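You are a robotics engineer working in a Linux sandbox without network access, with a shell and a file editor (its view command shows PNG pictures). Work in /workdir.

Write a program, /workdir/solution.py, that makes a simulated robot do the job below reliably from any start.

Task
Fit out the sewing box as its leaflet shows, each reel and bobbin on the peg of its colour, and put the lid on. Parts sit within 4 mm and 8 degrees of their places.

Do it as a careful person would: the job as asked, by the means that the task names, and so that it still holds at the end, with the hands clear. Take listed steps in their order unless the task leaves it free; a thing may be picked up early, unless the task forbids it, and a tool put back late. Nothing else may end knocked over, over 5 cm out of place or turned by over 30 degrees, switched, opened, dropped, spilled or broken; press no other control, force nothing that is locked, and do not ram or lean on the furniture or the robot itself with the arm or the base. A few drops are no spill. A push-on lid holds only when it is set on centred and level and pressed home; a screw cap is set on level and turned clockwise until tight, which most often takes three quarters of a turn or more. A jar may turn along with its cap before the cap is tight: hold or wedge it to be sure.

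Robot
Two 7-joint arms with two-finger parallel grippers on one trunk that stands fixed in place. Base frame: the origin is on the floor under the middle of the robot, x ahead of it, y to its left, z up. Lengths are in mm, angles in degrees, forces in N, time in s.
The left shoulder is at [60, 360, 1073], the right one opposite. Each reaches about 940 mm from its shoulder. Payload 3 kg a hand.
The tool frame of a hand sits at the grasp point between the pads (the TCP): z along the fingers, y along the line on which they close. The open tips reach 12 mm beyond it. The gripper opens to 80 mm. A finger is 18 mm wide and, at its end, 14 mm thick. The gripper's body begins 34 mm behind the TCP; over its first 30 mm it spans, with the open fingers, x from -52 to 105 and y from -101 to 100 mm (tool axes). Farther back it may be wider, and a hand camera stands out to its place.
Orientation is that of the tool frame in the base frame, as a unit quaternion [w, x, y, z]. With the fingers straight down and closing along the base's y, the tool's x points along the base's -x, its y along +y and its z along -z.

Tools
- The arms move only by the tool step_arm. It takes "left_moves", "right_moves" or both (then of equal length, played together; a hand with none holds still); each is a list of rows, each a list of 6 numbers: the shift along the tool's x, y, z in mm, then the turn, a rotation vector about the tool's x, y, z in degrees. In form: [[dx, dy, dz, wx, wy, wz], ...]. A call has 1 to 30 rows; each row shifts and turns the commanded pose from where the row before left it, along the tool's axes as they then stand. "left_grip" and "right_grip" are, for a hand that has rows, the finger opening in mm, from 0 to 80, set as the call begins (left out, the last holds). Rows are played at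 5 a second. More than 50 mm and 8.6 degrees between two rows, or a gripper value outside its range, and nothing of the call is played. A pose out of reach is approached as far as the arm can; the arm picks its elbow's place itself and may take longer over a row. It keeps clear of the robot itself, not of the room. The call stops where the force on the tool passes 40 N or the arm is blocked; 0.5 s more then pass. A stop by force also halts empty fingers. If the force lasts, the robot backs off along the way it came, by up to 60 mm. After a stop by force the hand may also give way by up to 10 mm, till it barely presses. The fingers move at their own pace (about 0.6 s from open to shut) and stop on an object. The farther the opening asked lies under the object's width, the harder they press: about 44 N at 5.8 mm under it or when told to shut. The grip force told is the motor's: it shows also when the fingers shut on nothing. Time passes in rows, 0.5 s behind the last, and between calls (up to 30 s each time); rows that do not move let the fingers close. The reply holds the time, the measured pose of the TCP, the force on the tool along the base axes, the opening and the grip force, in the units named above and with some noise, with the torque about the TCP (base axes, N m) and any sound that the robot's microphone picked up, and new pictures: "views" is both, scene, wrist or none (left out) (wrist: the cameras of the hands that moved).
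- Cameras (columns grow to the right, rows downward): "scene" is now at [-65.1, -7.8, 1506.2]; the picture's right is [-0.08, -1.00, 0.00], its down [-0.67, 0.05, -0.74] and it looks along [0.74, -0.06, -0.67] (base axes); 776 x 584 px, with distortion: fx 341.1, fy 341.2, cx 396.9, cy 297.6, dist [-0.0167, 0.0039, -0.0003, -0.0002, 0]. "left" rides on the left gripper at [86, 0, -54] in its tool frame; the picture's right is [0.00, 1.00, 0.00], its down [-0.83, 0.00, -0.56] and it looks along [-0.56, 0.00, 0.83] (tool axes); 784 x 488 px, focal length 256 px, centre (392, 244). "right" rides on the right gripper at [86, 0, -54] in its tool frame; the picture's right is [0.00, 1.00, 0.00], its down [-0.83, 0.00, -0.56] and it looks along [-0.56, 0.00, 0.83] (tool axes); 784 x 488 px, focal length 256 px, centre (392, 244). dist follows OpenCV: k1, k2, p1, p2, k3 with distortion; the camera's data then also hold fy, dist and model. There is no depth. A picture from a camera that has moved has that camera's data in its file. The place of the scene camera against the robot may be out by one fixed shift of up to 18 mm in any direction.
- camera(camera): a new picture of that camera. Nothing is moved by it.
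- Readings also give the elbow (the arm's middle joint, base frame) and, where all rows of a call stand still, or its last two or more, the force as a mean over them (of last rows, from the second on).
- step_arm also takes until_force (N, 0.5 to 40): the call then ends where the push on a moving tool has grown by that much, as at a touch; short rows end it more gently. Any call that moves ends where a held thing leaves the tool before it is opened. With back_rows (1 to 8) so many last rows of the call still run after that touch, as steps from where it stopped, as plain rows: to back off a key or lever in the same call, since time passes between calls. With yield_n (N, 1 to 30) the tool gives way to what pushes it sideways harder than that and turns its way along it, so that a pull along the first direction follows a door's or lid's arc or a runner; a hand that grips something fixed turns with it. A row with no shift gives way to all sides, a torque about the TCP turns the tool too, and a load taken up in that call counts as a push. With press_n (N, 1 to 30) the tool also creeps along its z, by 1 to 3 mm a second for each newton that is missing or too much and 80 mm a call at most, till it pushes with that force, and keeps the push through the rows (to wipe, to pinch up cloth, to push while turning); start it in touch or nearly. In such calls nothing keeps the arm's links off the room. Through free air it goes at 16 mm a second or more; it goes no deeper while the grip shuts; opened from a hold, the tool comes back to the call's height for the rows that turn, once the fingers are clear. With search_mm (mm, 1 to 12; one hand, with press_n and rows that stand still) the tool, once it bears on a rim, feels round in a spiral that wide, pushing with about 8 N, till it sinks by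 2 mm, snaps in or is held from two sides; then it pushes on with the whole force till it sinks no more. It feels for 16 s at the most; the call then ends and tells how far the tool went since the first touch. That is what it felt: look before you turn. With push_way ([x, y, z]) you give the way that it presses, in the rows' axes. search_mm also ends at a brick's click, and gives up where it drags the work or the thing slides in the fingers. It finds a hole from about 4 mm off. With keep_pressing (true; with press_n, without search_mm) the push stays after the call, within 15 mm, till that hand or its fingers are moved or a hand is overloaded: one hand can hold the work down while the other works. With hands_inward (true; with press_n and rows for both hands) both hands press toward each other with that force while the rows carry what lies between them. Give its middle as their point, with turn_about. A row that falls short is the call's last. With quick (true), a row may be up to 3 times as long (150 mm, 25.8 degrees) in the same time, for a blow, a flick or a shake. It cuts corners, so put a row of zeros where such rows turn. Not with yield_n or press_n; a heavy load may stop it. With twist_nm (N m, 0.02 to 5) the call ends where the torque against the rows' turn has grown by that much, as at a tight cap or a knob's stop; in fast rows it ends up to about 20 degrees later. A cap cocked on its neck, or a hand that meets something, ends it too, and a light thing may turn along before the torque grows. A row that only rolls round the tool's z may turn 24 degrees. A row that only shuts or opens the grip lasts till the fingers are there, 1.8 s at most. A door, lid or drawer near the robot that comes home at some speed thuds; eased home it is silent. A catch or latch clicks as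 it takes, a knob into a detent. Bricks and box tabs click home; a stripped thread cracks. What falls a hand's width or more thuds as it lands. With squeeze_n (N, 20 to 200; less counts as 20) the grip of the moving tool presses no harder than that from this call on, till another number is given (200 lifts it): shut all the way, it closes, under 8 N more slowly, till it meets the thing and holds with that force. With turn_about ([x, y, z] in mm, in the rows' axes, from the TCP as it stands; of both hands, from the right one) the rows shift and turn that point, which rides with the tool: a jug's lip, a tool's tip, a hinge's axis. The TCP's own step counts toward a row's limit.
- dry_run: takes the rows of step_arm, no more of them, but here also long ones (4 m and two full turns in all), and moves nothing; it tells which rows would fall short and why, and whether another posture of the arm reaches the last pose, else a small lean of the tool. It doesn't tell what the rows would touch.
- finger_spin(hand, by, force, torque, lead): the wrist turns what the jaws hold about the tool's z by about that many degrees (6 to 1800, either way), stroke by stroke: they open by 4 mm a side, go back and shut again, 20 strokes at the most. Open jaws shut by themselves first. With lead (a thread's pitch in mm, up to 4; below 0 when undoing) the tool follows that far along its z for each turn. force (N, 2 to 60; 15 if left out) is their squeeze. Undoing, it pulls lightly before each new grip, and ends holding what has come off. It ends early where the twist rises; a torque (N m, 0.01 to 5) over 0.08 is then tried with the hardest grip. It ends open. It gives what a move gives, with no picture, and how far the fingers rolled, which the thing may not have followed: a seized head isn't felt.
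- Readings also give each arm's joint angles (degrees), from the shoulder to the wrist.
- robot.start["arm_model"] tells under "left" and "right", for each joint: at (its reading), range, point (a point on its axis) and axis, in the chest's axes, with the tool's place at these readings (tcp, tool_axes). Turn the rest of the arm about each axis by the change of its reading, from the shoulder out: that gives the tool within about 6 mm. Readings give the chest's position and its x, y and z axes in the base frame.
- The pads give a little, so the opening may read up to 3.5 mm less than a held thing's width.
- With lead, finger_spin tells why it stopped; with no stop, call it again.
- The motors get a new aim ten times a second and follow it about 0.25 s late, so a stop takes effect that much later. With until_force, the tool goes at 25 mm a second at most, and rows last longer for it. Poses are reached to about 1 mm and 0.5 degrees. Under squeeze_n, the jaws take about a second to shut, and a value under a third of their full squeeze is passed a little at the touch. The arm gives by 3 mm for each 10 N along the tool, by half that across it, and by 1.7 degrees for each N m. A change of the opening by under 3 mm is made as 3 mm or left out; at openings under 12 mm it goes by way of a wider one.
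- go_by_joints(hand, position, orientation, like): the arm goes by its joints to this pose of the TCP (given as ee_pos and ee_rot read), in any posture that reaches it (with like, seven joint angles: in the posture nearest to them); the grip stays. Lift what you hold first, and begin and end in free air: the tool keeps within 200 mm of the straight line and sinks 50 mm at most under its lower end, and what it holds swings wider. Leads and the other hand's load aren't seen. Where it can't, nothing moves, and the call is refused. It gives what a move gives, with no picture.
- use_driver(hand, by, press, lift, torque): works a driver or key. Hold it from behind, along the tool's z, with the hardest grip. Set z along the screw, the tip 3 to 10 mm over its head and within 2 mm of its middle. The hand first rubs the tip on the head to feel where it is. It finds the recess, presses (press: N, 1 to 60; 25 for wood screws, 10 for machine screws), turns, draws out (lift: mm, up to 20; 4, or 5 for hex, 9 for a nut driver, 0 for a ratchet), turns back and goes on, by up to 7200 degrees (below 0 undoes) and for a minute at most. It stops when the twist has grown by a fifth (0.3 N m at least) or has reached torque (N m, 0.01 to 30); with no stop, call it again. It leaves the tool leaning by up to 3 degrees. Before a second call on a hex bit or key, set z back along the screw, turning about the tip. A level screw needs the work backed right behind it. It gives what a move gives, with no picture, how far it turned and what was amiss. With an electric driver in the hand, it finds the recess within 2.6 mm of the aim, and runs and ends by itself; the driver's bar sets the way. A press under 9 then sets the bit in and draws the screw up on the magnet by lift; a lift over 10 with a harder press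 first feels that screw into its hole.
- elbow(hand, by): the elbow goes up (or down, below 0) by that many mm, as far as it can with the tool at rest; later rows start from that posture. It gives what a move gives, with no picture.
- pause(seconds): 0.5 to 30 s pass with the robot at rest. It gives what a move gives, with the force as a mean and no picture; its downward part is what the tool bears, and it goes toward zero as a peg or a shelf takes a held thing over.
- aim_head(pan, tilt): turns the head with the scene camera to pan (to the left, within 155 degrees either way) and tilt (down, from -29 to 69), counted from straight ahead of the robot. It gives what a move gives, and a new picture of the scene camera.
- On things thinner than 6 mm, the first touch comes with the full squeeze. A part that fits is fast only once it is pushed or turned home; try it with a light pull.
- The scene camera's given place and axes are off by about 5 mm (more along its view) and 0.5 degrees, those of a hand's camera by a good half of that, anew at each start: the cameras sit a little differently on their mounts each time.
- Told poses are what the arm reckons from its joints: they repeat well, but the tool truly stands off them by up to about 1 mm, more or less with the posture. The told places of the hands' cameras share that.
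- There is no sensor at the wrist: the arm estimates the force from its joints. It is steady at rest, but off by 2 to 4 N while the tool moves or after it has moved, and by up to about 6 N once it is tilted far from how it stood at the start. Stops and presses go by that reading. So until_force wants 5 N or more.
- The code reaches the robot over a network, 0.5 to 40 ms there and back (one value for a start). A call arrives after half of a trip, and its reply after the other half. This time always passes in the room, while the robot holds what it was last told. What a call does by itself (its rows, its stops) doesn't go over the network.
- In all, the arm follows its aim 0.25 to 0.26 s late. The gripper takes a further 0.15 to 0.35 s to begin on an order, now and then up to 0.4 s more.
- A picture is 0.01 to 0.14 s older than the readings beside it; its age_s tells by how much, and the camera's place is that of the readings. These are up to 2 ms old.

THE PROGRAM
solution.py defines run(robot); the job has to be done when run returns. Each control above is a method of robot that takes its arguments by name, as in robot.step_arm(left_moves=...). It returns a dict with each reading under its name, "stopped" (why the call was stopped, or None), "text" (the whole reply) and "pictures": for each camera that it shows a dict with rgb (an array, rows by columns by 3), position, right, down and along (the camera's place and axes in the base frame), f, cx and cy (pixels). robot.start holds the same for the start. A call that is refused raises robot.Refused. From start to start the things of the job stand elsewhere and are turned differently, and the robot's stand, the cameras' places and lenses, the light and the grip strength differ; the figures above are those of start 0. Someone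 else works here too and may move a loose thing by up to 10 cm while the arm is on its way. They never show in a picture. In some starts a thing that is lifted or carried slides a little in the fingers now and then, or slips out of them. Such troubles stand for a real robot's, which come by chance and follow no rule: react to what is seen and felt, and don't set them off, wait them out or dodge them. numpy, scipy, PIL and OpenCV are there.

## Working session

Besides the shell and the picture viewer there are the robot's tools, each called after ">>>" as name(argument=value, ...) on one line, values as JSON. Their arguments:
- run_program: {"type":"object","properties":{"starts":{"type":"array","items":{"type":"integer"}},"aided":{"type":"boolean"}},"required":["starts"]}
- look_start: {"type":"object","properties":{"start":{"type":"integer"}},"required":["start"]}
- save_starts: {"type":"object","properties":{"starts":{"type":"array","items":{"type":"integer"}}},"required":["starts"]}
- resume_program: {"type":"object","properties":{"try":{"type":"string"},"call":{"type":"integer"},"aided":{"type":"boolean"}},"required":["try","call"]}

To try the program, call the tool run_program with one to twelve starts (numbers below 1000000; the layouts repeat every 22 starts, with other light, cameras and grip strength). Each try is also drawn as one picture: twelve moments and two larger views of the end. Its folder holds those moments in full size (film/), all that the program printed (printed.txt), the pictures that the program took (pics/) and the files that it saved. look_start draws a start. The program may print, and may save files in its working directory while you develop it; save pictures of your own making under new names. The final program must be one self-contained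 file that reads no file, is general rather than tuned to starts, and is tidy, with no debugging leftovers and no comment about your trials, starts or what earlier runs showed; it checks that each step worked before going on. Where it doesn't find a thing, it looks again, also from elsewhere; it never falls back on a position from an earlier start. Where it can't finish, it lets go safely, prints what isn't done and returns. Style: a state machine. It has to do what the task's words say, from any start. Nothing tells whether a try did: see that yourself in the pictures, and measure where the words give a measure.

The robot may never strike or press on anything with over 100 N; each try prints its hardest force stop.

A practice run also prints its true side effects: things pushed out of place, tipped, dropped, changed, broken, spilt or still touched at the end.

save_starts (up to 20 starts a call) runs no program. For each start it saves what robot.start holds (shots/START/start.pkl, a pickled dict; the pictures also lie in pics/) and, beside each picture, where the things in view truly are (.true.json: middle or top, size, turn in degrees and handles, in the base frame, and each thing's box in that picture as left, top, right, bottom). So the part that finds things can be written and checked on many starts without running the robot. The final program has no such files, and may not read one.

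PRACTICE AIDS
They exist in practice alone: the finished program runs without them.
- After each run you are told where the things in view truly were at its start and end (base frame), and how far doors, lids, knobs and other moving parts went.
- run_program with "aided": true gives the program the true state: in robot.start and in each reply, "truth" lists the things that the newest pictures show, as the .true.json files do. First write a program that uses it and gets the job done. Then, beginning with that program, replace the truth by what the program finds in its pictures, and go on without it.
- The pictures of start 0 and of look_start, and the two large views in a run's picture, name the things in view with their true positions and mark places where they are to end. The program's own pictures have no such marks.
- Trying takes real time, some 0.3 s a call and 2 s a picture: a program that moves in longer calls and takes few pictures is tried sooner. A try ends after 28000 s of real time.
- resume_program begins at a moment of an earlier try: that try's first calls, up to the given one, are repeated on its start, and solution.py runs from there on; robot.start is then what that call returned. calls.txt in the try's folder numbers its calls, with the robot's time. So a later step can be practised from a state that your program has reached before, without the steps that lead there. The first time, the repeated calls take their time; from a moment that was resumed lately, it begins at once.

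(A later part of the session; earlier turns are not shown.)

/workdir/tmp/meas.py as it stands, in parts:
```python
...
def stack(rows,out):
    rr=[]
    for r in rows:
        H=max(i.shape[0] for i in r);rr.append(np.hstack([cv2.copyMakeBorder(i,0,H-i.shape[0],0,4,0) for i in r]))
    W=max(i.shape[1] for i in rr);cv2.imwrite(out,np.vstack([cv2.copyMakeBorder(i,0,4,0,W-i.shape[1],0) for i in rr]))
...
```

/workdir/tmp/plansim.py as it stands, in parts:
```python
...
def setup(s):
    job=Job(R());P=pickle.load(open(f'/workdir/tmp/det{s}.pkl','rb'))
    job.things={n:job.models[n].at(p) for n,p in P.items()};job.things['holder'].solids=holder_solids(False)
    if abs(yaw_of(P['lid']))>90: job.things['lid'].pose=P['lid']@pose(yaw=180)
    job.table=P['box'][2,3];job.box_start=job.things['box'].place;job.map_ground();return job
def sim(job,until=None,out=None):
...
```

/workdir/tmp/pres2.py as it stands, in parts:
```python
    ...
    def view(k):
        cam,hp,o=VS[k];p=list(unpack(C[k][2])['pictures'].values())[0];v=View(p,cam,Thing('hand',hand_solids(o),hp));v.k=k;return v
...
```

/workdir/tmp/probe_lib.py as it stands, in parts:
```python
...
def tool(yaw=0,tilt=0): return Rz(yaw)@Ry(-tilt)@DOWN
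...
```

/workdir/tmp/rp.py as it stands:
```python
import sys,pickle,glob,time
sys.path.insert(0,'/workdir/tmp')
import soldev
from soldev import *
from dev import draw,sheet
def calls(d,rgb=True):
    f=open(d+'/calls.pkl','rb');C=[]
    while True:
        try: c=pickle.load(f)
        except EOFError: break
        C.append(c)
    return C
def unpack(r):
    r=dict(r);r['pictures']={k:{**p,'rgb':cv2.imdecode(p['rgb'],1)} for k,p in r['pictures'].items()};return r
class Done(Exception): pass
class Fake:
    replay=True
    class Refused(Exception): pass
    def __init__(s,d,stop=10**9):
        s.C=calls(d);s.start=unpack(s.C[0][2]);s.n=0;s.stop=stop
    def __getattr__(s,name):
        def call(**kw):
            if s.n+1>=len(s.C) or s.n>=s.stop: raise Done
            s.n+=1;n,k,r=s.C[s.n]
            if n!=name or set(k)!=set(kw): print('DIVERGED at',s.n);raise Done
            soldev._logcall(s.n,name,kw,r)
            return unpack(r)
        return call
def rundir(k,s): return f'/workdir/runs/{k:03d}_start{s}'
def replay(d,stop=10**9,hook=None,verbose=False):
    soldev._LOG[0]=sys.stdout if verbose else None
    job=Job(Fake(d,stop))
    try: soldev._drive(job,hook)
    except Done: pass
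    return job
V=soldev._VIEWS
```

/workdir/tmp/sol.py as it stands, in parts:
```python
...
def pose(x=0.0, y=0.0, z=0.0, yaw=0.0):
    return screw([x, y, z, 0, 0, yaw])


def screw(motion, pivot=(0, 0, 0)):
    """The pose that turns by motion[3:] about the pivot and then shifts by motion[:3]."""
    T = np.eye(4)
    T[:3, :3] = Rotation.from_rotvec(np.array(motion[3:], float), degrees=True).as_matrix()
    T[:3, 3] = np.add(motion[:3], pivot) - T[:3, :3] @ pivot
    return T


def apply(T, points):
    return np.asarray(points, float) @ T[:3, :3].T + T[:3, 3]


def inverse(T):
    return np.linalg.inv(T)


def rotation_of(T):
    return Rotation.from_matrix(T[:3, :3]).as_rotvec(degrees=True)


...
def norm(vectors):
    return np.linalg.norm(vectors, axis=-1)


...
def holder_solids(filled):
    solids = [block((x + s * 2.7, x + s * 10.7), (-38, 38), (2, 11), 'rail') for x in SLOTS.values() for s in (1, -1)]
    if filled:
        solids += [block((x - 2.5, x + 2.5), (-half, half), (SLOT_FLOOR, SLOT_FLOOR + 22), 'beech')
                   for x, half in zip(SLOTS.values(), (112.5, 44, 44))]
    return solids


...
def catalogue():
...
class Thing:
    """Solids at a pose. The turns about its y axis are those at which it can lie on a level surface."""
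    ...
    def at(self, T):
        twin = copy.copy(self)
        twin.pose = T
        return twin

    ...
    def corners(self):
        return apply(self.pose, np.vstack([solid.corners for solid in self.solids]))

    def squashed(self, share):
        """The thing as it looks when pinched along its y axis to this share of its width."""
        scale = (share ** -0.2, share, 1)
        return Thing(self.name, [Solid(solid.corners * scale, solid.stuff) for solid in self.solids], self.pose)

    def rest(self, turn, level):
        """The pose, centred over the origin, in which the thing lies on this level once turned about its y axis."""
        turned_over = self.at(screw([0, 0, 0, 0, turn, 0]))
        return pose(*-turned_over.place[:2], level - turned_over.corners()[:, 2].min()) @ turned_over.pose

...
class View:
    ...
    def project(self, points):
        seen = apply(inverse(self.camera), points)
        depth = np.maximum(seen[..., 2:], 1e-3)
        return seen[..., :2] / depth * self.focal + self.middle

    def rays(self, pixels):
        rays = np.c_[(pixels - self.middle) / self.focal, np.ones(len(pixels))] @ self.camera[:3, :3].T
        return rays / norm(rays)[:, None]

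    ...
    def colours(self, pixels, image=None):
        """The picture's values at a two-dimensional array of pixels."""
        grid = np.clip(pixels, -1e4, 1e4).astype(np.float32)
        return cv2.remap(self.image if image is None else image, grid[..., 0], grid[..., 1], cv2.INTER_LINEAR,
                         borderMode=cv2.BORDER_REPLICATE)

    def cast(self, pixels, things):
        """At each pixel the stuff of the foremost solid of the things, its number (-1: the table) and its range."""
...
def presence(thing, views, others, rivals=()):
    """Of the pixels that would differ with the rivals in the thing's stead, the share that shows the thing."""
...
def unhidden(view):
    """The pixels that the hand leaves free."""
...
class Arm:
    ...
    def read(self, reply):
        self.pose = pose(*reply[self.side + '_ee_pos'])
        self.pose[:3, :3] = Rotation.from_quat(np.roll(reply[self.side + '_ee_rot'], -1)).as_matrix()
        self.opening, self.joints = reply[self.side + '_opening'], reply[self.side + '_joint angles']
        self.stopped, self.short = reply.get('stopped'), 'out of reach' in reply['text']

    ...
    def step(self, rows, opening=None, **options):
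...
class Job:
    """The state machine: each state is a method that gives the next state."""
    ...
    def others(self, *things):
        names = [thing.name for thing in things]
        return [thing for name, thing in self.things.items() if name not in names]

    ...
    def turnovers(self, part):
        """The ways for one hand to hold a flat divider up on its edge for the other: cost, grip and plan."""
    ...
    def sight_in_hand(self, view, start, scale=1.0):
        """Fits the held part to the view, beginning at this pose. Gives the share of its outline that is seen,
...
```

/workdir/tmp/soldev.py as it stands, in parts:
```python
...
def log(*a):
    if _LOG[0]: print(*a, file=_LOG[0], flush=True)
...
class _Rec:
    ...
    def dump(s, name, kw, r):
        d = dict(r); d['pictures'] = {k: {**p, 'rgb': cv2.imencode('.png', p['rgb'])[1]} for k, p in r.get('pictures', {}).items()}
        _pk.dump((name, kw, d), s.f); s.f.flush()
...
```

View /workdir/tmp/a.png

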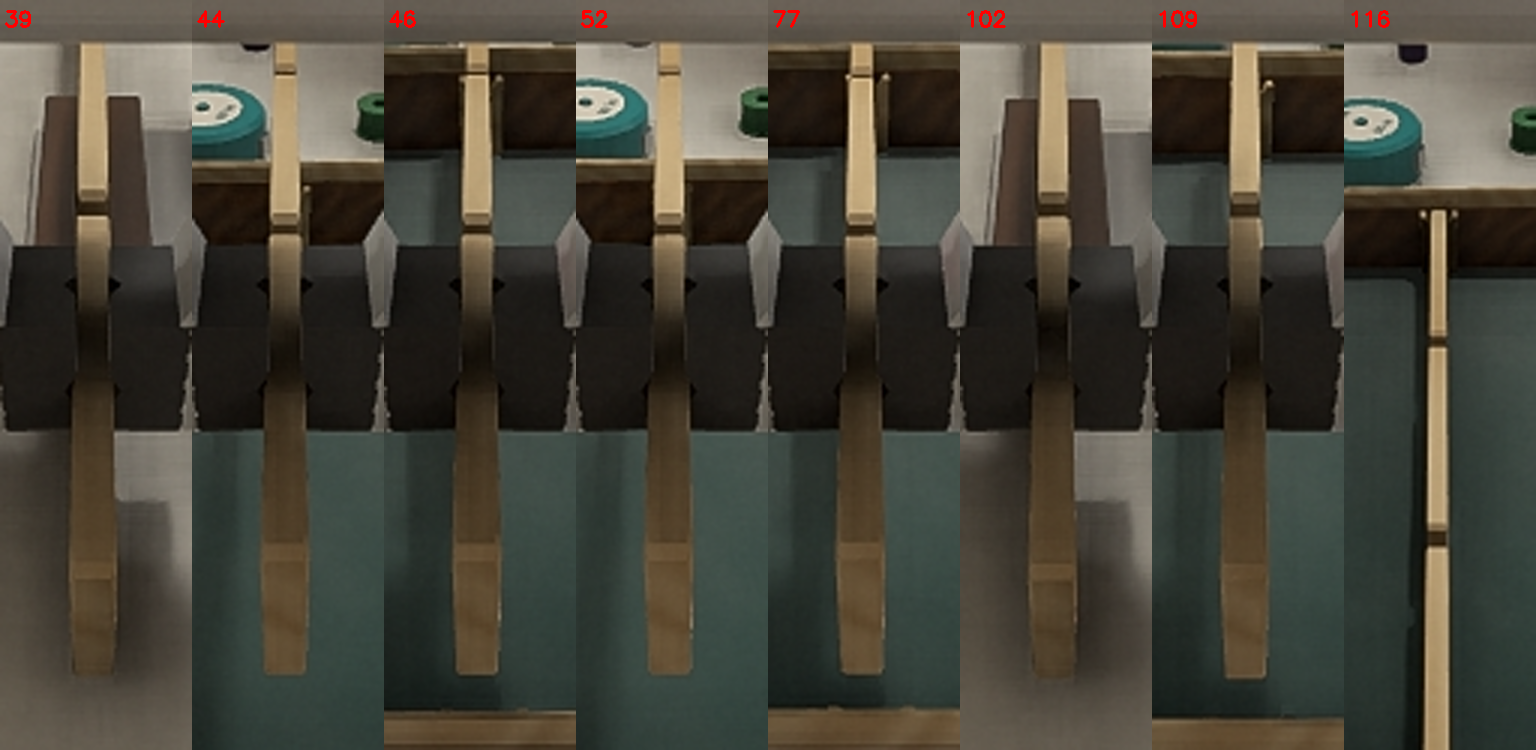

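```bash
cd /workdir/tmp; cat > sl.py <<'E'
# sl.py run starts : dump in-hand cases
from rp import *
import resource
for s in map(int,sys.argv[2:]):
    cases=[];orig=Job.follow_slide
    def fs(self,view):
        v=copy.copy(view);v.image=(v.image*100).astype(np.uint8);v.memo={}
        cases.append(dict(name=self.part.name,k=view.k,view=v,tool=self.arm.pose.copy(),sight=copy.deepcopy(self.sight),shape=(self.arm.opening+1)/self.step.width if self.step.soft else None,others={n:(t.pose.copy()) for n,t in self.things.items()}))
        orig(self,view);cases[-1]['after']=copy.deepcopy(self.sight);V.clear()
    Job.follow_slide=fs
    t=time.process_time();replay(rundir(int(sys.argv[1]),s));Job.follow_slide=orig
    pickle.dump(cases,open(f'slide_{sys.argv[1]}_{s}.pkl','wb'));print(s,len(cases),time.process_time()-t,resource.getrusage(0).ru_maxrss//1024,'MB')
E
(python sl.py 17 46 47 48 & python sl.py 17 49 50 52; wait)
```

```text
46 42 44.890887155 330 MB
47 46 53.472658278999994 331 MB
48 48 46.04479271300001 340 MB
49 31 63.775144086000005 335 MB
50 46 48.118663579 340 MB
52 38 41.10672526900001 340 MB
```

```bash
cd /workdir/tmp; cat > sl2.py <<'E'
from rp import *
import types
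models={n:Thing(n,s) for n,s in catalogue().items()}
def load(f):
    for c in pickle.load(open(f,'rb')):
        job=Job.__new__(Job);job.things={n:models[n].at(p) for n,p in c['others'].items()}
        job.things['holder'].solids=holder_solids(False)
        job.part=job.things[c['name']];job.held_shape=job.part.squashed(c['shape']) if c['shape'] else job.part
        job.arm=types.SimpleNamespace(pose=c['tool']);job.sight=c['sight'];v=c['view'];v.image=(v.image.astype(np.float32)+.5)/100
        yield c,job,v
if __name__=='__main__':
  for s in sys.argv[1:]:
    for c,job,view in load(f'slide_17_{s}.pkl'):
        tool,(support,before)=c['tool'],c['sight']
        unmoved=job.sight_in_hand(view,tool@before,0.05)[0]
        swing=min(1500/norm(job.part.corners()-tool[:3,3]).max(),20)
        slides=[screw([0,0,-sink,*angle*tool[:3,1]],tool[:3,3]) for sink in (0,4,8) for angle in np.linspace(-swing,swing,7)]
        best=max((job.sight_in_hand(view,slide@tool@before) for slide in slides),key=first)
        d=best[1]@inverse(before)
        a,b=(job.held_shape.at(tool@x) for x in (best[1],before))
        p=presence(a,[view],job.others(),[b])
        took=not np.allclose(c['after'][1],before)
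        if best[0]>unmoved+0.03 and (norm(d[:3,3])>0.7 or norm(rotation_of(d))>1) or took: print(s,c['k'],'%-20s'%c['name'],'was %.2f now %.2f best %.2f pres %.2f'%(support,unmoved,best[0],p),d[[0,2],3].round(1),rotation_of(d)[1].round(1),'TOOK' if took else '')
E
(python sl2.py 46 47 48 > d1.log & python sl2.py 49 50 52 > d2.log; wait); cat d1.log d2.log
```

```text
46 47 long divider         was 0.74 now 0.89 best 0.93 pres 0.86 [0.4 0.7] -0.5 
46 67 first short divider  was 0.94 now 0.93 best 0.97 pres 0.38 [0.2 0.7] 0.7 
46 136 red reel             was 0.67 now 0.18 best 0.68 pres 0.81 [2.7 5.2] 5.9 TOOK
46 143 red reel             was 0.70 now 0.60 best 0.64 pres 0.54 [0.3 0. ] -4.9 
46 150 red reel             was 0.70 now 0.63 best 0.68 pres 0.69 [0.7 0.4] 2.3 
46 245 red bobbin           was 0.78 now 0.71 best 0.75 pres 0.46 [-1.1  1.1] -1.2 
46 267 yellow bobbin        was 0.57 now 0.10 best 0.86 pres 0.91 [1.5 2.6] 0.2 TOOK
46 385 thimble              was 0.77 now 0.19 best 0.67 pres 0.88 [0.8 1.9] -6.3 TOOK
46 410 pincushion           was 0.69 now 0.39 best 0.55 pres 0.75 [0.1 0.6] 5.2 TOOK
46 452 button tin           was 0.65 now 0.61 best 0.82 pres 0.47 [ 1.2 -2.3] 5.9 
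46 454 button tin           was 0.65 now 0.59 best 0.70 pres 0.54 [ 0.9 -2. ] 6.0 
47 44 long divider         was 0.88 now 0.92 best 0.96 pres 0.55 [ 0.3 -0.1] -3.4 
47 46 long divider         was 0.88 now 0.93 best 0.97 pres 0.21 [0.2 0.1] 2.2 
47 89 second short divider was 0.83 now 0.89 best 0.93 pres 0.21 [-0.  -0.5] 6.3 
47 312 needle case          was 0.83 now 0.54 best 0.60 pres 0.58 [-0.2 -0.1] -6.8 
47 382 pincushion           was 0.46 now 0.42 best 0.49 pres 0.74 [-0.7  0.7] -0.8 
47 425 button tin           was 0.64 now 0.67 best 0.78 pres 0.59 [ 0.7 -2. ] 5.1 
47 427 button tin           was 0.64 now 0.64 best 0.70 pres 0.53 [ 0.5 -1.8] 5.1 
47 459 lid                  was 0.60 now 0.66 best 0.74 pres 0.72 [-0.5  0.8] 0.0 
47 467 lid                  was 0.60 now 0.63 best 0.73 pres 0.81 [-0.5  0.9] 0.3 
47 469 lid                  was 0.60 now 0.66 best 0.75 pres 0.86 [-0.3  0.6] -0.2 
47 475 lid                  was 0.60 now 0.54 best 0.75 pres 0.92 [-0.2  0.9] -0.3 
47 477 lid                  was 0.60 now 0.58 best 0.75 pres 0.87 [-0.2  0.6] -0.4 
47 483 lid                  was 0.60 now 0.61 best 0.73 pres 0.81 [-0.5  1. ] 0.2 
47 485 lid                  was 0.60 now 0.64 best 0.73 pres 0.84 [-0.2  0.6] -0.2 
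47 491 lid                  was 0.60 now 0.50 best 0.75 pres 0.86 [-0.5  1.1] 0.1 TOOK
48 44 long divider         was 0.61 now 0.72 best 0.91 pres 0.50 [-0.1  2.4] 7.0 
48 46 long divider         was 0.61 now 0.69 best 0.94 pres 0.35 [-0.   2.5] 7.7 
48 52 long divider         was 0.61 now 0.72 best 0.93 pres 0.59 [-0.1  2.3] 7.1 
48 54 long divider         was 0.61 now 0.68 best 0.92 pres 0.52 [-0.   0.1] 7.1 
48 60 long divider         was 0.61 now 0.72 best 0.93 pres 0.74 [-0.1  2.2] 6.9 
48 62 long divider         was 0.61 now 0.69 best 0.94 pres 0.32 [-0.   2.5] 7.7 
48 67 long divider         was 0.61 now 0.73 best 0.91 pres 0.63 [-0.  -0.2] 6.3 
48 69 long divider         was 0.61 now 0.68 best 0.93 pres 0.38 [-0.   2.5] 7.8 
48 75 long divider         was 0.61 now 0.73 best 0.91 pres 0.74 [-0.1  2.3] 6.9 
48 77 long divider         was 0.61 now 0.69 best 0.91 pres 0.52 [-0.  0.] 7.1 
48 85 long divider         was 0.61 now 0.67 best 0.82 pres 0.70 [-0.3  2.2] 5.0 
48 87 long divider         was 0.61 now 0.72 best 0.82 pres 0.52 [-0.1  2.8] 7.4 
48 107 long divider         was 0.63 now 0.71 best 0.81 pres 0.57 [-0.1  0.2] 4.3 
48 109 long divider         was 0.63 now 0.68 best 0.95 pres 0.19 [-0.   0.8] 7.4 
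48 131 first short divider  was 0.92 now 0.96 best 1.00 pres 0.72 [-0.2  2.6] 6.7 
48 151 second short divider was 0.95 now 0.83 best 0.98 pres 0.82 [0.7 4.8] 5.8 
48 153 second short divider was 0.95 now 0.81 best 0.96 pres 0.67 [0.5 2.8] 0.3 TOOK
48 199 red reel             was 0.71 now 0.62 best 0.77 pres 0.67 [-0.   0.2] -1.3 
48 385 needle case          was 0.91 now 0.18 best 0.75 pres 0.99 [1.2 6.6] 0.2 TOOK
48 387 needle case          was 0.74 now 0.65 best 0.70 pres 0.34 [-0.1  0.2] 13.5 
48 435 pincushion           was 0.53 now 0.65 best 0.71 pres 0.87 [-0.4  0.5] -1.2 
48 437 pincushion           was 0.53 now 0.53 best 0.67 pres 0.82 [-0.3  0.3] -1.1 
48 480 button tin           was 0.97 now 0.70 best 0.92 pres 0.46 [ 1.6 -2. ] 4.2 TOOK
48 482 button tin           was 0.92 now 0.89 best 0.93 pres 0.70 [-0.8  1.7] -6.3 
49 44 long divider         was 0.87 now 0.93 best 0.97 pres 0.51 [-0.1  0.4] 1.9 
49 68 first short divider  was 0.96 now 0.93 best 0.97 pres 0.54 [0.1 0.6] 6.0 
49 88 second short divider was 0.97 now 0.83 best 0.91 pres 0.51 [0.2 2.5] 6.2 
49 157 yellow reel          was 0.65 now 0.49 best 0.62 pres 0.63 [0.2 0.2] 1.2 
49 159 yellow reel          was 0.65 now 0.58 best 0.62 pres 0.65 [0.2 0.2] 1.2 
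49 338 button tin           was 0.57 now 0.51 best 0.94 pres 0.75 [ 1.3 -1.1] 2.0 
49 340 button tin           was 0.57 now 0.61 best 0.83 pres 0.59 [ 0.8 -2.1] 5.3 
49 361 needle case          was 0.33 now 0.37 best 0.40 pres 0.44 [-0.5  1.3] 6.7 
49 363 needle case          was 0.33 now 0.28 best 0.43 pres 0.50 [-0.   0.9] 6.8 
50 44 long divider         was 0.60 now 0.76 best 0.89 pres 0.65 [-0.1  0.5] 6.2 
50 66 long divider         was 0.87 now 0.73 best 0.99 pres 0.71 [0. 0.] 5.7 TOOK
50 68 long divider         was 0.99 now 0.79 best 0.87 pres 0.49 [0.5 2.2] 1.0 
50 110 second short divider was 0.90 now 0.62 best 0.95 pres 0.35 [0.1 0.4] 6.7 TOOK
50 276 red bobbin           was 0.85 now 0.14 best 0.88 pres 0.93 [0.3 1.8] 0.1 TOOK
50 300 yellow bobbin        was 0.42 now 0.19 best 0.74 pres 0.93 [0.9 1.5] -0.1 TOOK
50 302 yellow bobbin        was 0.73 now 0.58 best 0.65 pres 0.34 [0.5 1. ] 6.4 
50 365 needle case          was 0.83 now 0.66 best 0.70 pres 0.53 [-0.   0.1] 7.1 
50 410 thimble              was 0.84 now 0.32 best 0.68 pres 0.77 [0.7 1.6] -13.2 TOOK
50 434 pincushion           was 0.52 now 0.45 best 0.53 pres 0.67 [0.2 0.7] -3.4 
50 436 pincushion           was 0.52 now 0.40 best 0.52 pres 0.69 [-0.7  0.6] -1.3 
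50 477 button tin           was 0.63 now 0.59 best 0.74 pres 0.53 [ 0.7 -2.2] 5.8 
50 479 button tin           was 0.63 now 0.57 best 0.71 pres 0.53 [ 0.7 -2. ] 6.3 
52 46 long divider         was 0.81 now 0.86 best 0.98 pres 0.33 [0.6 3. ] 2.2 
52 68 first short divider  was 0.90 now 0.84 best 0.96 pres 0.64 [-0.2  3.8] 13.5 
52 88 second short divider was 0.76 now 0.83 best 0.96 pres 0.55 [0.4 2.9] 7.3 
52 90 second short divider was 0.76 now 0.77 best 0.97 pres 0.56 [0.4 3.1] 7.3 
52 95 second short divider was 0.76 now 0.81 best 0.96 pres 0.56 [0.4 2.9] 7.3 
52 97 second short divider was 0.76 now 0.75 best 0.95 pres 0.58 [0.3 3. ] 7.2 
52 324 needle case          was 0.73 now 0.53 best 0.64 pres 0.47 [ 0.1 -0.3] 1.3 
52 367 pincushion           was 0.60 now 0.57 best 0.62 pres 0.76 [ 0.2 -0.4] 1.4 
52 369 pincushion           was 0.60 now 0.52 best 0.67 pres 0.56 [-0.4 -0.9] 4.9 
52 411 button tin           was 0.68 now 0.63 best 0.77 pres 0.61 [ 1.1 -2.3] 5.9 
52 413 button tin           was 0.68 now 0.58 best 0.70 pres 0.60 [ 0.7 -1.8] 5.9 
```

```bash
cd /workdir/tmp; python - <<'E'
s=open('sl.py').read()
s=s.replace("        orig(self,view);","        cases[-1]['ref']=REF[0]\n        orig(self,view);")
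s=s.replace("for s in map(int,sys.argv[2:]):","""REF=[None];_g=Job.grasp
def grasp(self):
    r=_g(self)
    if self.hold is not None:
        v=copy.copy(V[max(V)]);v.image=(v.image*100).astype(np.uint8);v.memo={};REF[0]=(v,self.arm.pose.copy(),inverse(self.hold))
    return r
Job.grasp=grasp
for s in map(int,sys.argv[2:]):""")
open('sl.py','w').write(s)
E
(python sl.py 17 46 47 48 & python sl.py 17 49 50 52; wait)
cat > sl3.py <<'E'
from sl2 import *
def grain(view):
    g=cv2.GaussianBlur(np.log(view.image+0.05),(0,0),0.8)
    G=np.dstack([cv2.Sobel(g.mean(-1),-1,1,0)/8,cv2.Sobel(g.mean(-1),-1,0,1)/8])
    return (G/np.sqrt((G**2).sum(-1,keepdims=True)+EPS**2)).astype(np.float32)
EPS=0.02
def marks(shape,view):
    c=view.project(shape.corners());lo,hi=np.clip([c.min(0),c.max(0)],0,view.size-1).astype(int)
    px=np.stack(np.meshgrid(np.arange(lo[0],hi[0]+1),np.arange(lo[1],hi[1]+1)),-1)
    st,fo,re=view.cast(px.reshape(-1,2).astype(float),[shape,view.hand])
    m=((fo>=0)&(fo<len(shape.solids))&(st!='glass')).reshape(px.shape[:2]).astype(np.uint8)
    m=cv2.erode(m,np.ones((5,5)),borderValue=0)*(unhidden(view)[px[...,1],px[...,0]]>0)
    k=np.flatnonzero(m.ravel());p=px.reshape(-1,2)[k];G=grain(view)[p[:,1],p[:,0]]
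    o=np.argsort(-np.abs(G[:,1]))[:1500]
    pts=view.camera[:3,3]+view.rays(p[o])*re[k][o,None]
    return pts,G[o]
for s in sys.argv[1:]:
    for c,job,view in load(f'slide_17_{s}.pkl'):
        v0,t0,b0=c['ref']
        if v0.image.dtype==np.uint8: v0.image=(v0.image.astype(np.float32)+.5)/100
        pts,G=marks(job.held_shape.at(t0@b0),v0);pts=apply(inverse(t0),pts);tool=c['tool'];cur=grain(view)
        across=np.array([0,1,0.]);down=inverse(t0)[:3,:3]@[0,0,-1];along=np.cross(across,down)
        grid=np.array(list(itertools.product(np.arange(-1,9,.5),np.arange(-14,14.1,1),(-1,0,1))))
        R=Rotation.from_rotvec(grid[:,1:2]*across,degrees=True).as_matrix()
        P=np.einsum('kij,nj->kni',R,pts)+(grid[:,:1]*down+grid[:,2:]*along)[:,None]
        px=view.project(apply(tool,P));g=view.colours(px,cur)[...,1]
        sc=(g*G[:,1]).sum(1)/np.sqrt((g*g).sum(1)*(G[:,1]**2).sum()+1e-9)
        z=sc[(grid==0).all(1)][0];k=sc.argmax()
        d=c['after'][1]@inverse(b0)
        if sc[k]>z+0.05 or norm(d[:3,3])>1.5: print(s,c['k'],'%-20s'%c['name'],len(pts),'zero %.2f best %.2f'%(z,sc[k]),grid[k],'| old',np.round([d[:3,3]@down,rotation_of(d)[1],d[:3,3]@along],1))
E
(python sl3.py 46 47 48 > d1.log & python sl3.py 49 50 52 > d2.log; wait); cat d1.log d2.log
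```

```text
46 42 51.677341158 328 MB
47 46 53.628585152999996 331 MB
48 48 49.91611447199999 339 MB
49 31 64.125403338 351 MB
50 46 49.524070365 351 MB
52 38 44.40723075299999 351 MB
46 90 second short divider 1500 zero 0.55 best 0.62 [-0.5  5.   0. ] | old [-0.3  0.3  0. ]
46 92 second short divider 1500 zero 0.57 best 0.65 [-1.  5.  0.] | old [-0.3  0.3  0. ]
46 136 red reel             1500 zero -0.07 best 0.36 [ 5.5 14.  -1. ] | old [ 5.7  5.9 -0.3]
46 138 red reel             1500 zero -0.05 best 0.38 [ 5.5 13.  -1. ] | old [ 5.7  5.9 -0.3]
46 143 red reel             1500 zero -0.07 best 0.34 [ 5. 13.  1.] | old [ 5.7  5.9 -0.3]
46 145 red reel             1500 zero -0.08 best 0.31 [ 5. 13.  1.] | old [ 5.7  5.9 -0.3]
46 150 red reel             1500 zero -0.03 best 0.34 [  4.5 -10.   -1. ] | old [ 5.7  5.9 -0.3]
46 152 red reel             1500 zero -0.07 best 0.40 [  4.5 -10.   -1. ] | old [ 5.7  5.9 -0.3]
46 219 blue reel            1500 zero 0.62 best 0.69 [ 0. -1. -1.] | old [-0.1 -0.4  0.1]
46 221 blue reel            1500 zero 0.64 best 0.70 [ 0. -1. -1.] | old [-0.1 -0.4  0.1]
46 267 yellow bobbin        1437 zero 0.17 best 0.61 [4. 7. 0.] | old [ 2.8  0.1 -0. ]
46 269 yellow bobbin        1437 zero 0.16 best 0.64 [ 4.  7. -1.] | old [ 2.8  0.1 -0. ]
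46 289 green bobbin         1500 zero 0.28 best 0.49 [ 0.5 11.   0. ] | old [ 0.1 -0.  -0. ]
46 291 green bobbin         1500 zero 0.27 best 0.48 [ 0.5 11.   0. ] | old [ 0.1 -0.  -0. ]
46 317 blue bobbin          1500 zero 0.65 best 0.74 [-0.5 -8.   1. ] | old [ 0.1  0.4 -0.1]
46 319 blue bobbin          1500 zero 0.61 best 0.71 [ 0.5 -7.  -1. ] | old [ 0.1  0.4 -0.1]
46 385 thimble              1500 zero 0.14 best 0.53 [ 2. -1. -1.] | old [ 2.  -6.4  0. ]
46 387 thimble              1500 zero -0.21 best 0.51 [ 2.5  5.  -1. ] | old [ 2.  -6.4  0. ]
47 46 long divider         1500 zero 0.20 best 0.28 [-1.  5. -1.] | old [-0.  -0.2  0.1]
47 89 second short divider 1500 zero 0.59 best 0.70 [ 3.  5. -1.] | old [-0.4  0.3  0.1]
47 91 second short divider 1500 zero 0.61 best 0.74 [1.5 7.  0. ] | old [-0.4  0.3  0.1]
47 382 pincushion           1500 zero 0.28 best 0.45 [-1. -6.  0.] | old [-0.5 -0.4 -0.1]
47 459 lid                  1500 zero 0.61 best 0.82 [ 1.  0. -1.] | old [ 0.3 -0.2  0.1]
47 461 lid                  1500 zero 0.72 best 0.86 [ 0.5 -2.   0. ] | old [ 0.3 -0.2  0.1]
47 467 lid                  1500 zero 0.51 best 0.75 [ 0.5 -1.   0. ] | old [ 0.3 -0.2  0.1]
47 469 lid                  1500 zero 0.62 best 0.86 [ 0. -2.  0.] | old [ 0.3 -0.2  0.1]
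47 475 lid                  1500 zero 0.38 best 0.75 [ 1. -2.  0.] | old [ 0.3 -0.2  0.1]
47 477 lid                  1500 zero 0.43 best 0.85 [ 0.5 -2.   0. ] | old [ 0.3 -0.2  0.1]
47 483 lid                  1500 zero 0.40 best 0.73 [ 0. -2.  0.] | old [ 0.3 -0.2  0.1]
47 485 lid                  1500 zero 0.55 best 0.82 [-1. -3.  1.] | old [ 0.3 -0.2  0.1]
47 491 lid                  1500 zero 0.37 best 0.79 [-1. -4.  1.] | old [ 1.4 -0.2  0.2]
47 493 lid                  1500 zero 0.48 best 0.85 [ 0. -2.  0.] | old [ 1.4 -0.2  0.2]
48 44 long divider         1500 zero 0.04 best 0.09 [-1.  4. -1.] | old [0.1 0.1 0. ]
48 46 long divider         1500 zero -0.03 best 0.07 [ 0.  4. -1.] | old [0.1 0.1 0. ]
48 54 long divider         1500 zero -0.02 best 0.11 [ 0.  4. -1.] | old [0.1 0.1 0. ]
48 62 long divider         1500 zero -0.00 best 0.08 [ 0.5  3.  -1. ] | old [0.1 0.1 0. ]
48 69 long divider         1500 zero -0.01 best 0.09 [-1.  5. -1.] | old [0.1 0.1 0. ]
48 77 long divider         1500 zero -0.03 best 0.09 [-1.  5. -1.] | old [0.1 0.1 0. ]
48 87 long divider         1500 zero -0.01 best 0.08 [-1.  4. -1.] | old [0.1 0.1 0. ]
48 151 second short divider 1404 zero 0.22 best 0.83 [ 1.5 -1.   1. ] | old [-1.1 -0.   0.1]
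48 153 second short divider 1404 zero 0.26 best 0.84 [2. 0. 1.] | old [1.7 0.3 0.1]
48 197 red reel             1500 zero 0.19 best 0.37 [1. 3. 1.] | old [0.5 1.1 0.1]
48 199 red reel             1500 zero 0.18 best 0.40 [ 0. -2.  1.] | old [0.5 1.1 0.1]
48 221 yellow reel          1500 zero 0.46 best 0.56 [-0.5 -3.   0. ] | old [ 0.3  0.2 -0. ]
48 223 yellow reel          1500 zero 0.44 best 0.54 [ 0. -2. -1.] | old [ 0.3  0.2 -0. ]
48 320 yellow bobbin        1500 zero 0.36 best 0.49 [ -1. -10.  -1.] | old [ 0.1  0.1 -0. ]
48 322 yellow bobbin        1500 zero 0.31 best 0.44 [ -1. -10.  -1.] | old [ 0.1  0.1 -0. ]
48 363 blue bobbin          1500 zero 0.55 best 0.63 [ 0.5 -7.  -1. ] | old [ 0.1  0.3 -0. ]
48 365 blue bobbin          1500 zero 0.52 best 0.63 [ -0.5 -10.    1. ] | old [ 0.1  0.3 -0. ]
48 385 needle case          1500 zero 0.09 best 0.64 [ 7.5  2.  -1. ] | old [6.8 0.3 0.2]
48 387 needle case          1500 zero 0.11 best 0.71 [ 7.5  2.  -1. ] | old [6.8 0.3 0.2]
48 437 pincushion           1500 zero 0.34 best 0.45 [ 1.5 -2.  -1. ] | old [-0.3 -0.8 -0. ]
48 480 button tin           1500 zero 0.86 best 0.86 [-0.5  1.   0. ] | old [-2.7  3.8 -0.3]
48 482 button tin           1500 zero 0.85 best 0.85 [0. 0. 0.] | old [-2.7  3.8 -0.3]
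49 134 red reel             1500 zero 0.43 best 0.49 [1. 5. 1.] | old [-0.   0.8  0.1]
49 157 yellow reel          1500 zero -0.39 best 0.44 [-1.  2. -1.] | old [-0.3 -0.6 -0. ]
49 159 yellow reel          1500 zero -0.45 best 0.44 [ 0. -9. -1.] | old [-0.3 -0.6 -0. ]
49 255 yellow bobbin        1500 zero 0.39 best 0.53 [ -1. -10.  -1.] | old [-0.2  0.7 -0.1]
49 257 yellow bobbin        1500 zero 0.43 best 0.55 [ -1. -10.  -1.] | old [-0.2  0.7 -0.1]
49 299 blue bobbin          1500 zero 0.60 best 0.66 [ 0.5 -6.  -1. ] | old [ 0.   0.1 -0. ]
49 363 needle case          1500 zero 0.64 best 0.70 [ 0.5 -7.  -1. ] | old [0.2 0.1 0. ]
49 387 needle case          1377 zero -0.04 best 0.34 [ 2.5  8.  -1. ] | old [-0.4  0.3  0.1]
49 389 needle case          1377 zero -0.10 best 0.37 [-1. -9.  0.] | old [-0.4  0.3  0.1]
49 394 needle case          1377 zero -0.08 best 0.36 [-1. -9. -1.] | old [-0.4  0.3  0.1]
50 66 long divider         915 zero 0.43 best 0.77 [0. 5. 0.] | old [0.5 5.4 0.1]
50 68 long divider         915 zero 0.44 best 0.74 [0. 5. 0.] | old [0.5 5.4 0.1]
50 276 red bobbin           1500 zero 0.22 best 0.75 [ 1.5 -2.   0. ] | old [ 1.9  0.5 -0.3]
50 278 red bobbin           1500 zero 0.25 best 0.75 [ 1.5 -1.   0. ] | old [ 1.9  0.5 -0.3]
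50 300 yellow bobbin        1500 zero 0.06 best 0.52 [2. 0. 0.] | old [ 1.8  0.3 -0. ]
50 302 yellow bobbin        1500 zero 0.11 best 0.54 [2. 1. 0.] | old [ 1.8  0.3 -0. ]
50 343 blue bobbin          1500 zero 0.58 best 0.69 [-0.5 -8.   1. ] | old [-0.   0.2 -0. ]
50 345 blue bobbin          1500 zero 0.55 best 0.66 [-0.5 -8.   1. ] | old [-0.   0.2 -0. ]
50 410 thimble              1500 zero 0.16 best 0.44 [ 1.  0. -1.] | old [ 0.8 -0.  -0.1]
50 412 thimble              1500 zero 0.18 best 0.49 [ 1.  0. -1.] | old [ 0.8 -0.  -0.1]
50 434 pincushion           1500 zero 0.59 best 0.67 [-0.5 -5.   0. ] | old [-0.3 -0.6 -0.1]
50 436 pincushion           1500 zero 0.47 best 0.61 [-0.5 -5.   0. ] | old [-0.3 -0.6 -0.1]Traceback (most recent call last):
  File "/workdir/tmp/sl3.py", line 26, in <module>
    px=view.project(apply(tool,P));g=view.colours(px,cur)[...,1]
                                     ~~~~~~~~~~~~^^^^^^^^
  File "/workdir/tmp/soldev.py", line 332, in colours
    return cv2.remap(self.image if image is None else image, grid[..., 0], grid[..., 1], cv2.INTER_LINEAR,
           ~~~~~~~~~^^^^^^^^^^^^^^^^^^^^^^^^^^^^^^^^^^^^^^^^^^^^^^^^^^^^^^^^^^^^^^^^^^^^^^^^^^^^^^^^^^^^^^
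                     borderMode=cv2.BORDER_REPLICATE)
                     ^^^^^^^^^^^^^^^^^^^^^^^^^^^^^^^^
cv2.error: OpenCV(4.12.0) /io/opencv/modules/imgproc/src/imgwarp.cpp:1703: error: (-215:Assertion failed) !_map1.empty() in function 'remap'
```

```bash
cd /workdir/runs; for f in $(grep -l "left the tool" */log.txt); do grep -B14 "left the tool" $f | grep "STATE\|left the tool" | tail -2 | cut -c1-110 | sed "s|^|$f |"; done; ls | wc -l; cd ../tmp; cat t4.py; cat plansim.py
```

```text
010_start25/log.txt needle case 143.0 25.4 ([0, 1, 24], 1, 15.2, None) ([0, 0, 24], 1, 15.2, None) ([0, 0, 23], 1, 15.2, None) ([0
010_start31/log.txt cotton reel 8.7 37.4 ([0, 0, 14], 0, 24.0, None) ([-1, 0, 103], 0, 0.0, 'stopped in row 5 (right hand): the he
010_start31/log.txt brass thimble 120.3 36.6 ([1, 0, 9], 0, 17.4, None) ([15, 0, 93], 0, 0.0, 'stopped in row 5 (right hand): the 
012_start37/log.txt STATE carry green reel
012_start37/log.txt   #202 r 21  t389 [715.8, -398.8, 817.2] F [-0.3, -2.5, -0.5] o 0.0 STOP stopped in row 6 (right hand): the he
015_start28/log.txt STATE carry lid
015_start28/log.txt   #789 l 19  t1685 [794.4, 193.2, 897.8] F [-0.8, 2.7, -1.7] o 0.0 STOP stopped in row 8 (left hand): the held
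016_start43/log.txt STATE carry rack
016_start43/log.txt   #110 r 11  t221 [738.8, -16.2, 845.1] F [-0.8, 1.3, 0.1] o 0.0 STOP stopped in row 7 (right hand): the held 
016_start51/log.txt STATE carry second short divider
016_start51/log.txt   #86 l 26  t172 [677.9, 163.2, 819.8] F [1.2, 0.5, 0.6] o 0.0 STOP stopped in row 10 (left hand): the held th
017_start49/log.txt STATE carry needle case
017_start49/log.txt   #317 r 15  t608 [813.5, -157.9, 839.3] F [0.8, -0.5, 0.7] o 0.0 STOP stopped in row 11 (right hand): the hel
70
from plansim import *
rng=np.random.default_rng(int(sys.argv[1]))
for s in map(int,sys.argv[2:]):
    for name in SLOTS:
        job=setup(s);sim(job,name)
        part=job.things[name]
        for k in range(99):
            part.pose=pose(rng.uniform(600,800),rng.uniform(-50,260),0,rng.uniform(-180,180))@part.rest(rng.choice([90,-90]),job.table)
            if gap(apply(part.pose,part.skin),job.others(part))>2: break
        job.map_ground();t0=time.time();st=job.choose()
        if st.__name__=='make_way': st=st()
        p=job.plan
        print(s,name,part.place.round(),'gap %.0f'%gap(apply(part.pose,part.skin),job.others(part)),st.__name__,job.part.name,*((p.arm.side,round(p.cost),np.round(angles_of(p.start@p.hold)),p.hold[:3,3].round(1),job.step.lying is not None) if st.__name__=='approach' else ()),'%.1fs'%(time.time()-t0))
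from dev import *
class R:
    start=pickle.load(open('/workdir/shots/0/start.pkl','rb'))
def setup(s):
    job=Job(R());P=pickle.load(open(f'/workdir/tmp/det{s}.pkl','rb'))
    job.things={n:job.models[n].at(p) for n,p in P.items()};job.things['holder'].solids=holder_solids(False)
    if abs(yaw_of(P['lid']))>90: job.things['lid'].pose=P['lid']@pose(yaw=180)
    job.table=P['box'][2,3];job.box_start=job.things['box'].place;job.map_ground();return job
def sim(job,until=None,out=None):
    out=[] if out is None else out
    for _ in range(40):
        if next((n for n in job.steps if n not in job.fitted),None)==until: break
        st=job.choose()
        if st.__name__=='draw_box':
            d=job.room_to_draw()[0];out.append(f'PULL{d}')
            for t in job.assembly(): t.pose=pose(-d)@t.pose
            continue
        if st.__name__=='make_way': st=st();out.append('RELAY')
        if st.__name__!='approach': out.append('FAIL');break
        p=job.plan;nm=''.join(w[0] for w in job.part.name.split())
        out.append(f"{nm}:{p.arm.side[0]}{p.cost:.0f}/{angles_of(p.start@p.hold)[1]:.0f}/{angles_of(p.goal@p.hold)[1]:.0f}"+(f"^{p.fall:.0f}" if p.fall>0 else '')+(f"@{p.hold[1,3]:.0f}" if abs(p.hold[1,3])>9 else '')+('!' if p.opening<job.step.width+8 else ''))
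        job.part.pose=p.goal
        if job.receiver: job.accept()
    return out
if __name__=='__main__':
    for s in map(int,sys.argv[1:]):
        t0=time.time();o=sim(setup(s))
        print(s,round(time.time()-t0),' '.join(x for x in o if ':' not in x or int(x.split(':')[1][1:].split('/')[0])>4 or '@' in x or '!' in x or x[:2]=='l:'),flush=True)
```

```bash
cd /workdir/tmp; cat ed.py; cp -r ../src src_v3; python - <<'E'
import json,glob
f=sorted(glob.glob('/workdir/shots/0/pics/*.true.json'))[0]
print(json.dumps(json.load(open(f)))[:900])
E
grep -A22 "STATE make_way" ../runs/017_start50/log.txt | head -5 | cut -c1-170
```

```text
def sub(path, *pairs):
    p='/workdir/src/'+path; s=open(p).read()
    for a,b in zip(pairs[::2],pairs[1::2]):
        assert s.count(a)>=1, (path, a[:70])
        s=s.replace(a,b)
    open(p,'w').write(s)
{"time_s": 0.0, "things": [{"name": "long divider", "centre": [701.0, 200.0, 755.0], "size": [225.0, 5.0, 22.0], "yaw": -87.0, "tilt": 0, "foot_top_z": [744.0, 766.0], "box": [357, 235, 488, 250]}, {"name": "short divider", "centre": [633.0, 196.0, 755.0], "size": [88.0, 5.0, 22.0], "yaw": -87.0, "tilt": 0, "foot_top_z": [744.0, 766.0], "box": [394, 202, 451, 213]}, {"name": "short divider", "centre": [667.0, 198.0, 755.0], "size": [88.0, 5.0, 22.0], "yaw": -87.0, "tilt": 0, "foot_top_z": [744.0, 766.0], "box": [395, 220, 449, 231]}, {"name": "peg rack", "centre": [640.0, -37.0, 773.0], "size": [224.0, 38.0, 66.0], "yaw": -89.0, "tilt": 0, "foot_top_z": [740.0, 806.0], "box": [206, 197, 349, 229]}, {"name": "cotton reel", "centre": [835.0, -348.0, 758.0], "size": [25.0, 24.0, 36.0], "yaw": 84.0, "tilt": 0, "foot_top_z": [740.0, 776.0], "box": [134, 287, 162, 309]}, {"name": "plastic bobb
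STATE make_way long divider
STATE approach long divider
    plan left cost 7.3 fall 0.0 pick [-80.98   0.  ] 547 place [-80.98   0.  ] 530 hold [ 0. 75. 25.] open 15 to [623.17  29.77 740.34]
  #30 r 24 {'right_grip': 80.0} t74 [649.9, -429.7, 1021.3] F [0.2, -0.2, 0.3] o 80.0  
  #31 r 0 {'hand': 'right', 'position': [650.0, -430.0, 1020.0], 'orientation': [0.0, 0.0, 1.0, 0.0], 'like': [0.0, 15.0, 0.0, 120.0, 0.0, 55.0, 0.0]} t74 [650.1, -429.4,
```

```bash
cd /workdir/tmp; cat > t5.py <<'E'
from plansim import *
job=setup(3);sim(job,'first short divider')
for n in list(job.things):
    if n not in('box','first short divider','long divider'): del job.things[n]
job.ground[:]=job.table+1.5
for name in ('first short divider','long divider'):
  part=job.models[name].at(None);job.things[name]=part
  for x,y in((600,0),(620,150),(700,250),(850,300)):
    o=''
    for yaw in range(0,180,15):
        part.pose=pose(x,y,0,yaw)@part.rest(90,job.table)
        w=list(job.turnovers(part));o+=' %d'%len(w)
    print(name,x,y,o)
  del job.things[name]
E
python t5.py
```

```text
first short divider 600 0  2 2 3 3 4 4 4 4 4 3 3 2
first short divider 620 150  2 2 3 3 4 4 4 4 4 4 3 3
first short divider 700 250  1 1 1 1 1 2 2 2 2 2 2 2
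first short divider 850 300  0 0 0 0 0 0 0 0 0 0 0 0
long divider 600 0  4 4 6 6 8 8 8 8 8 6 6 4
long divider 620 150  4 4 5 6 7 8 8 8 8 8 6 6
long divider 700 250  3 2 2 2 2 4 4 4 4 4 4 4
long divider 850 300  4 2 2 2 2 2 4 4 4 4 4 4
```

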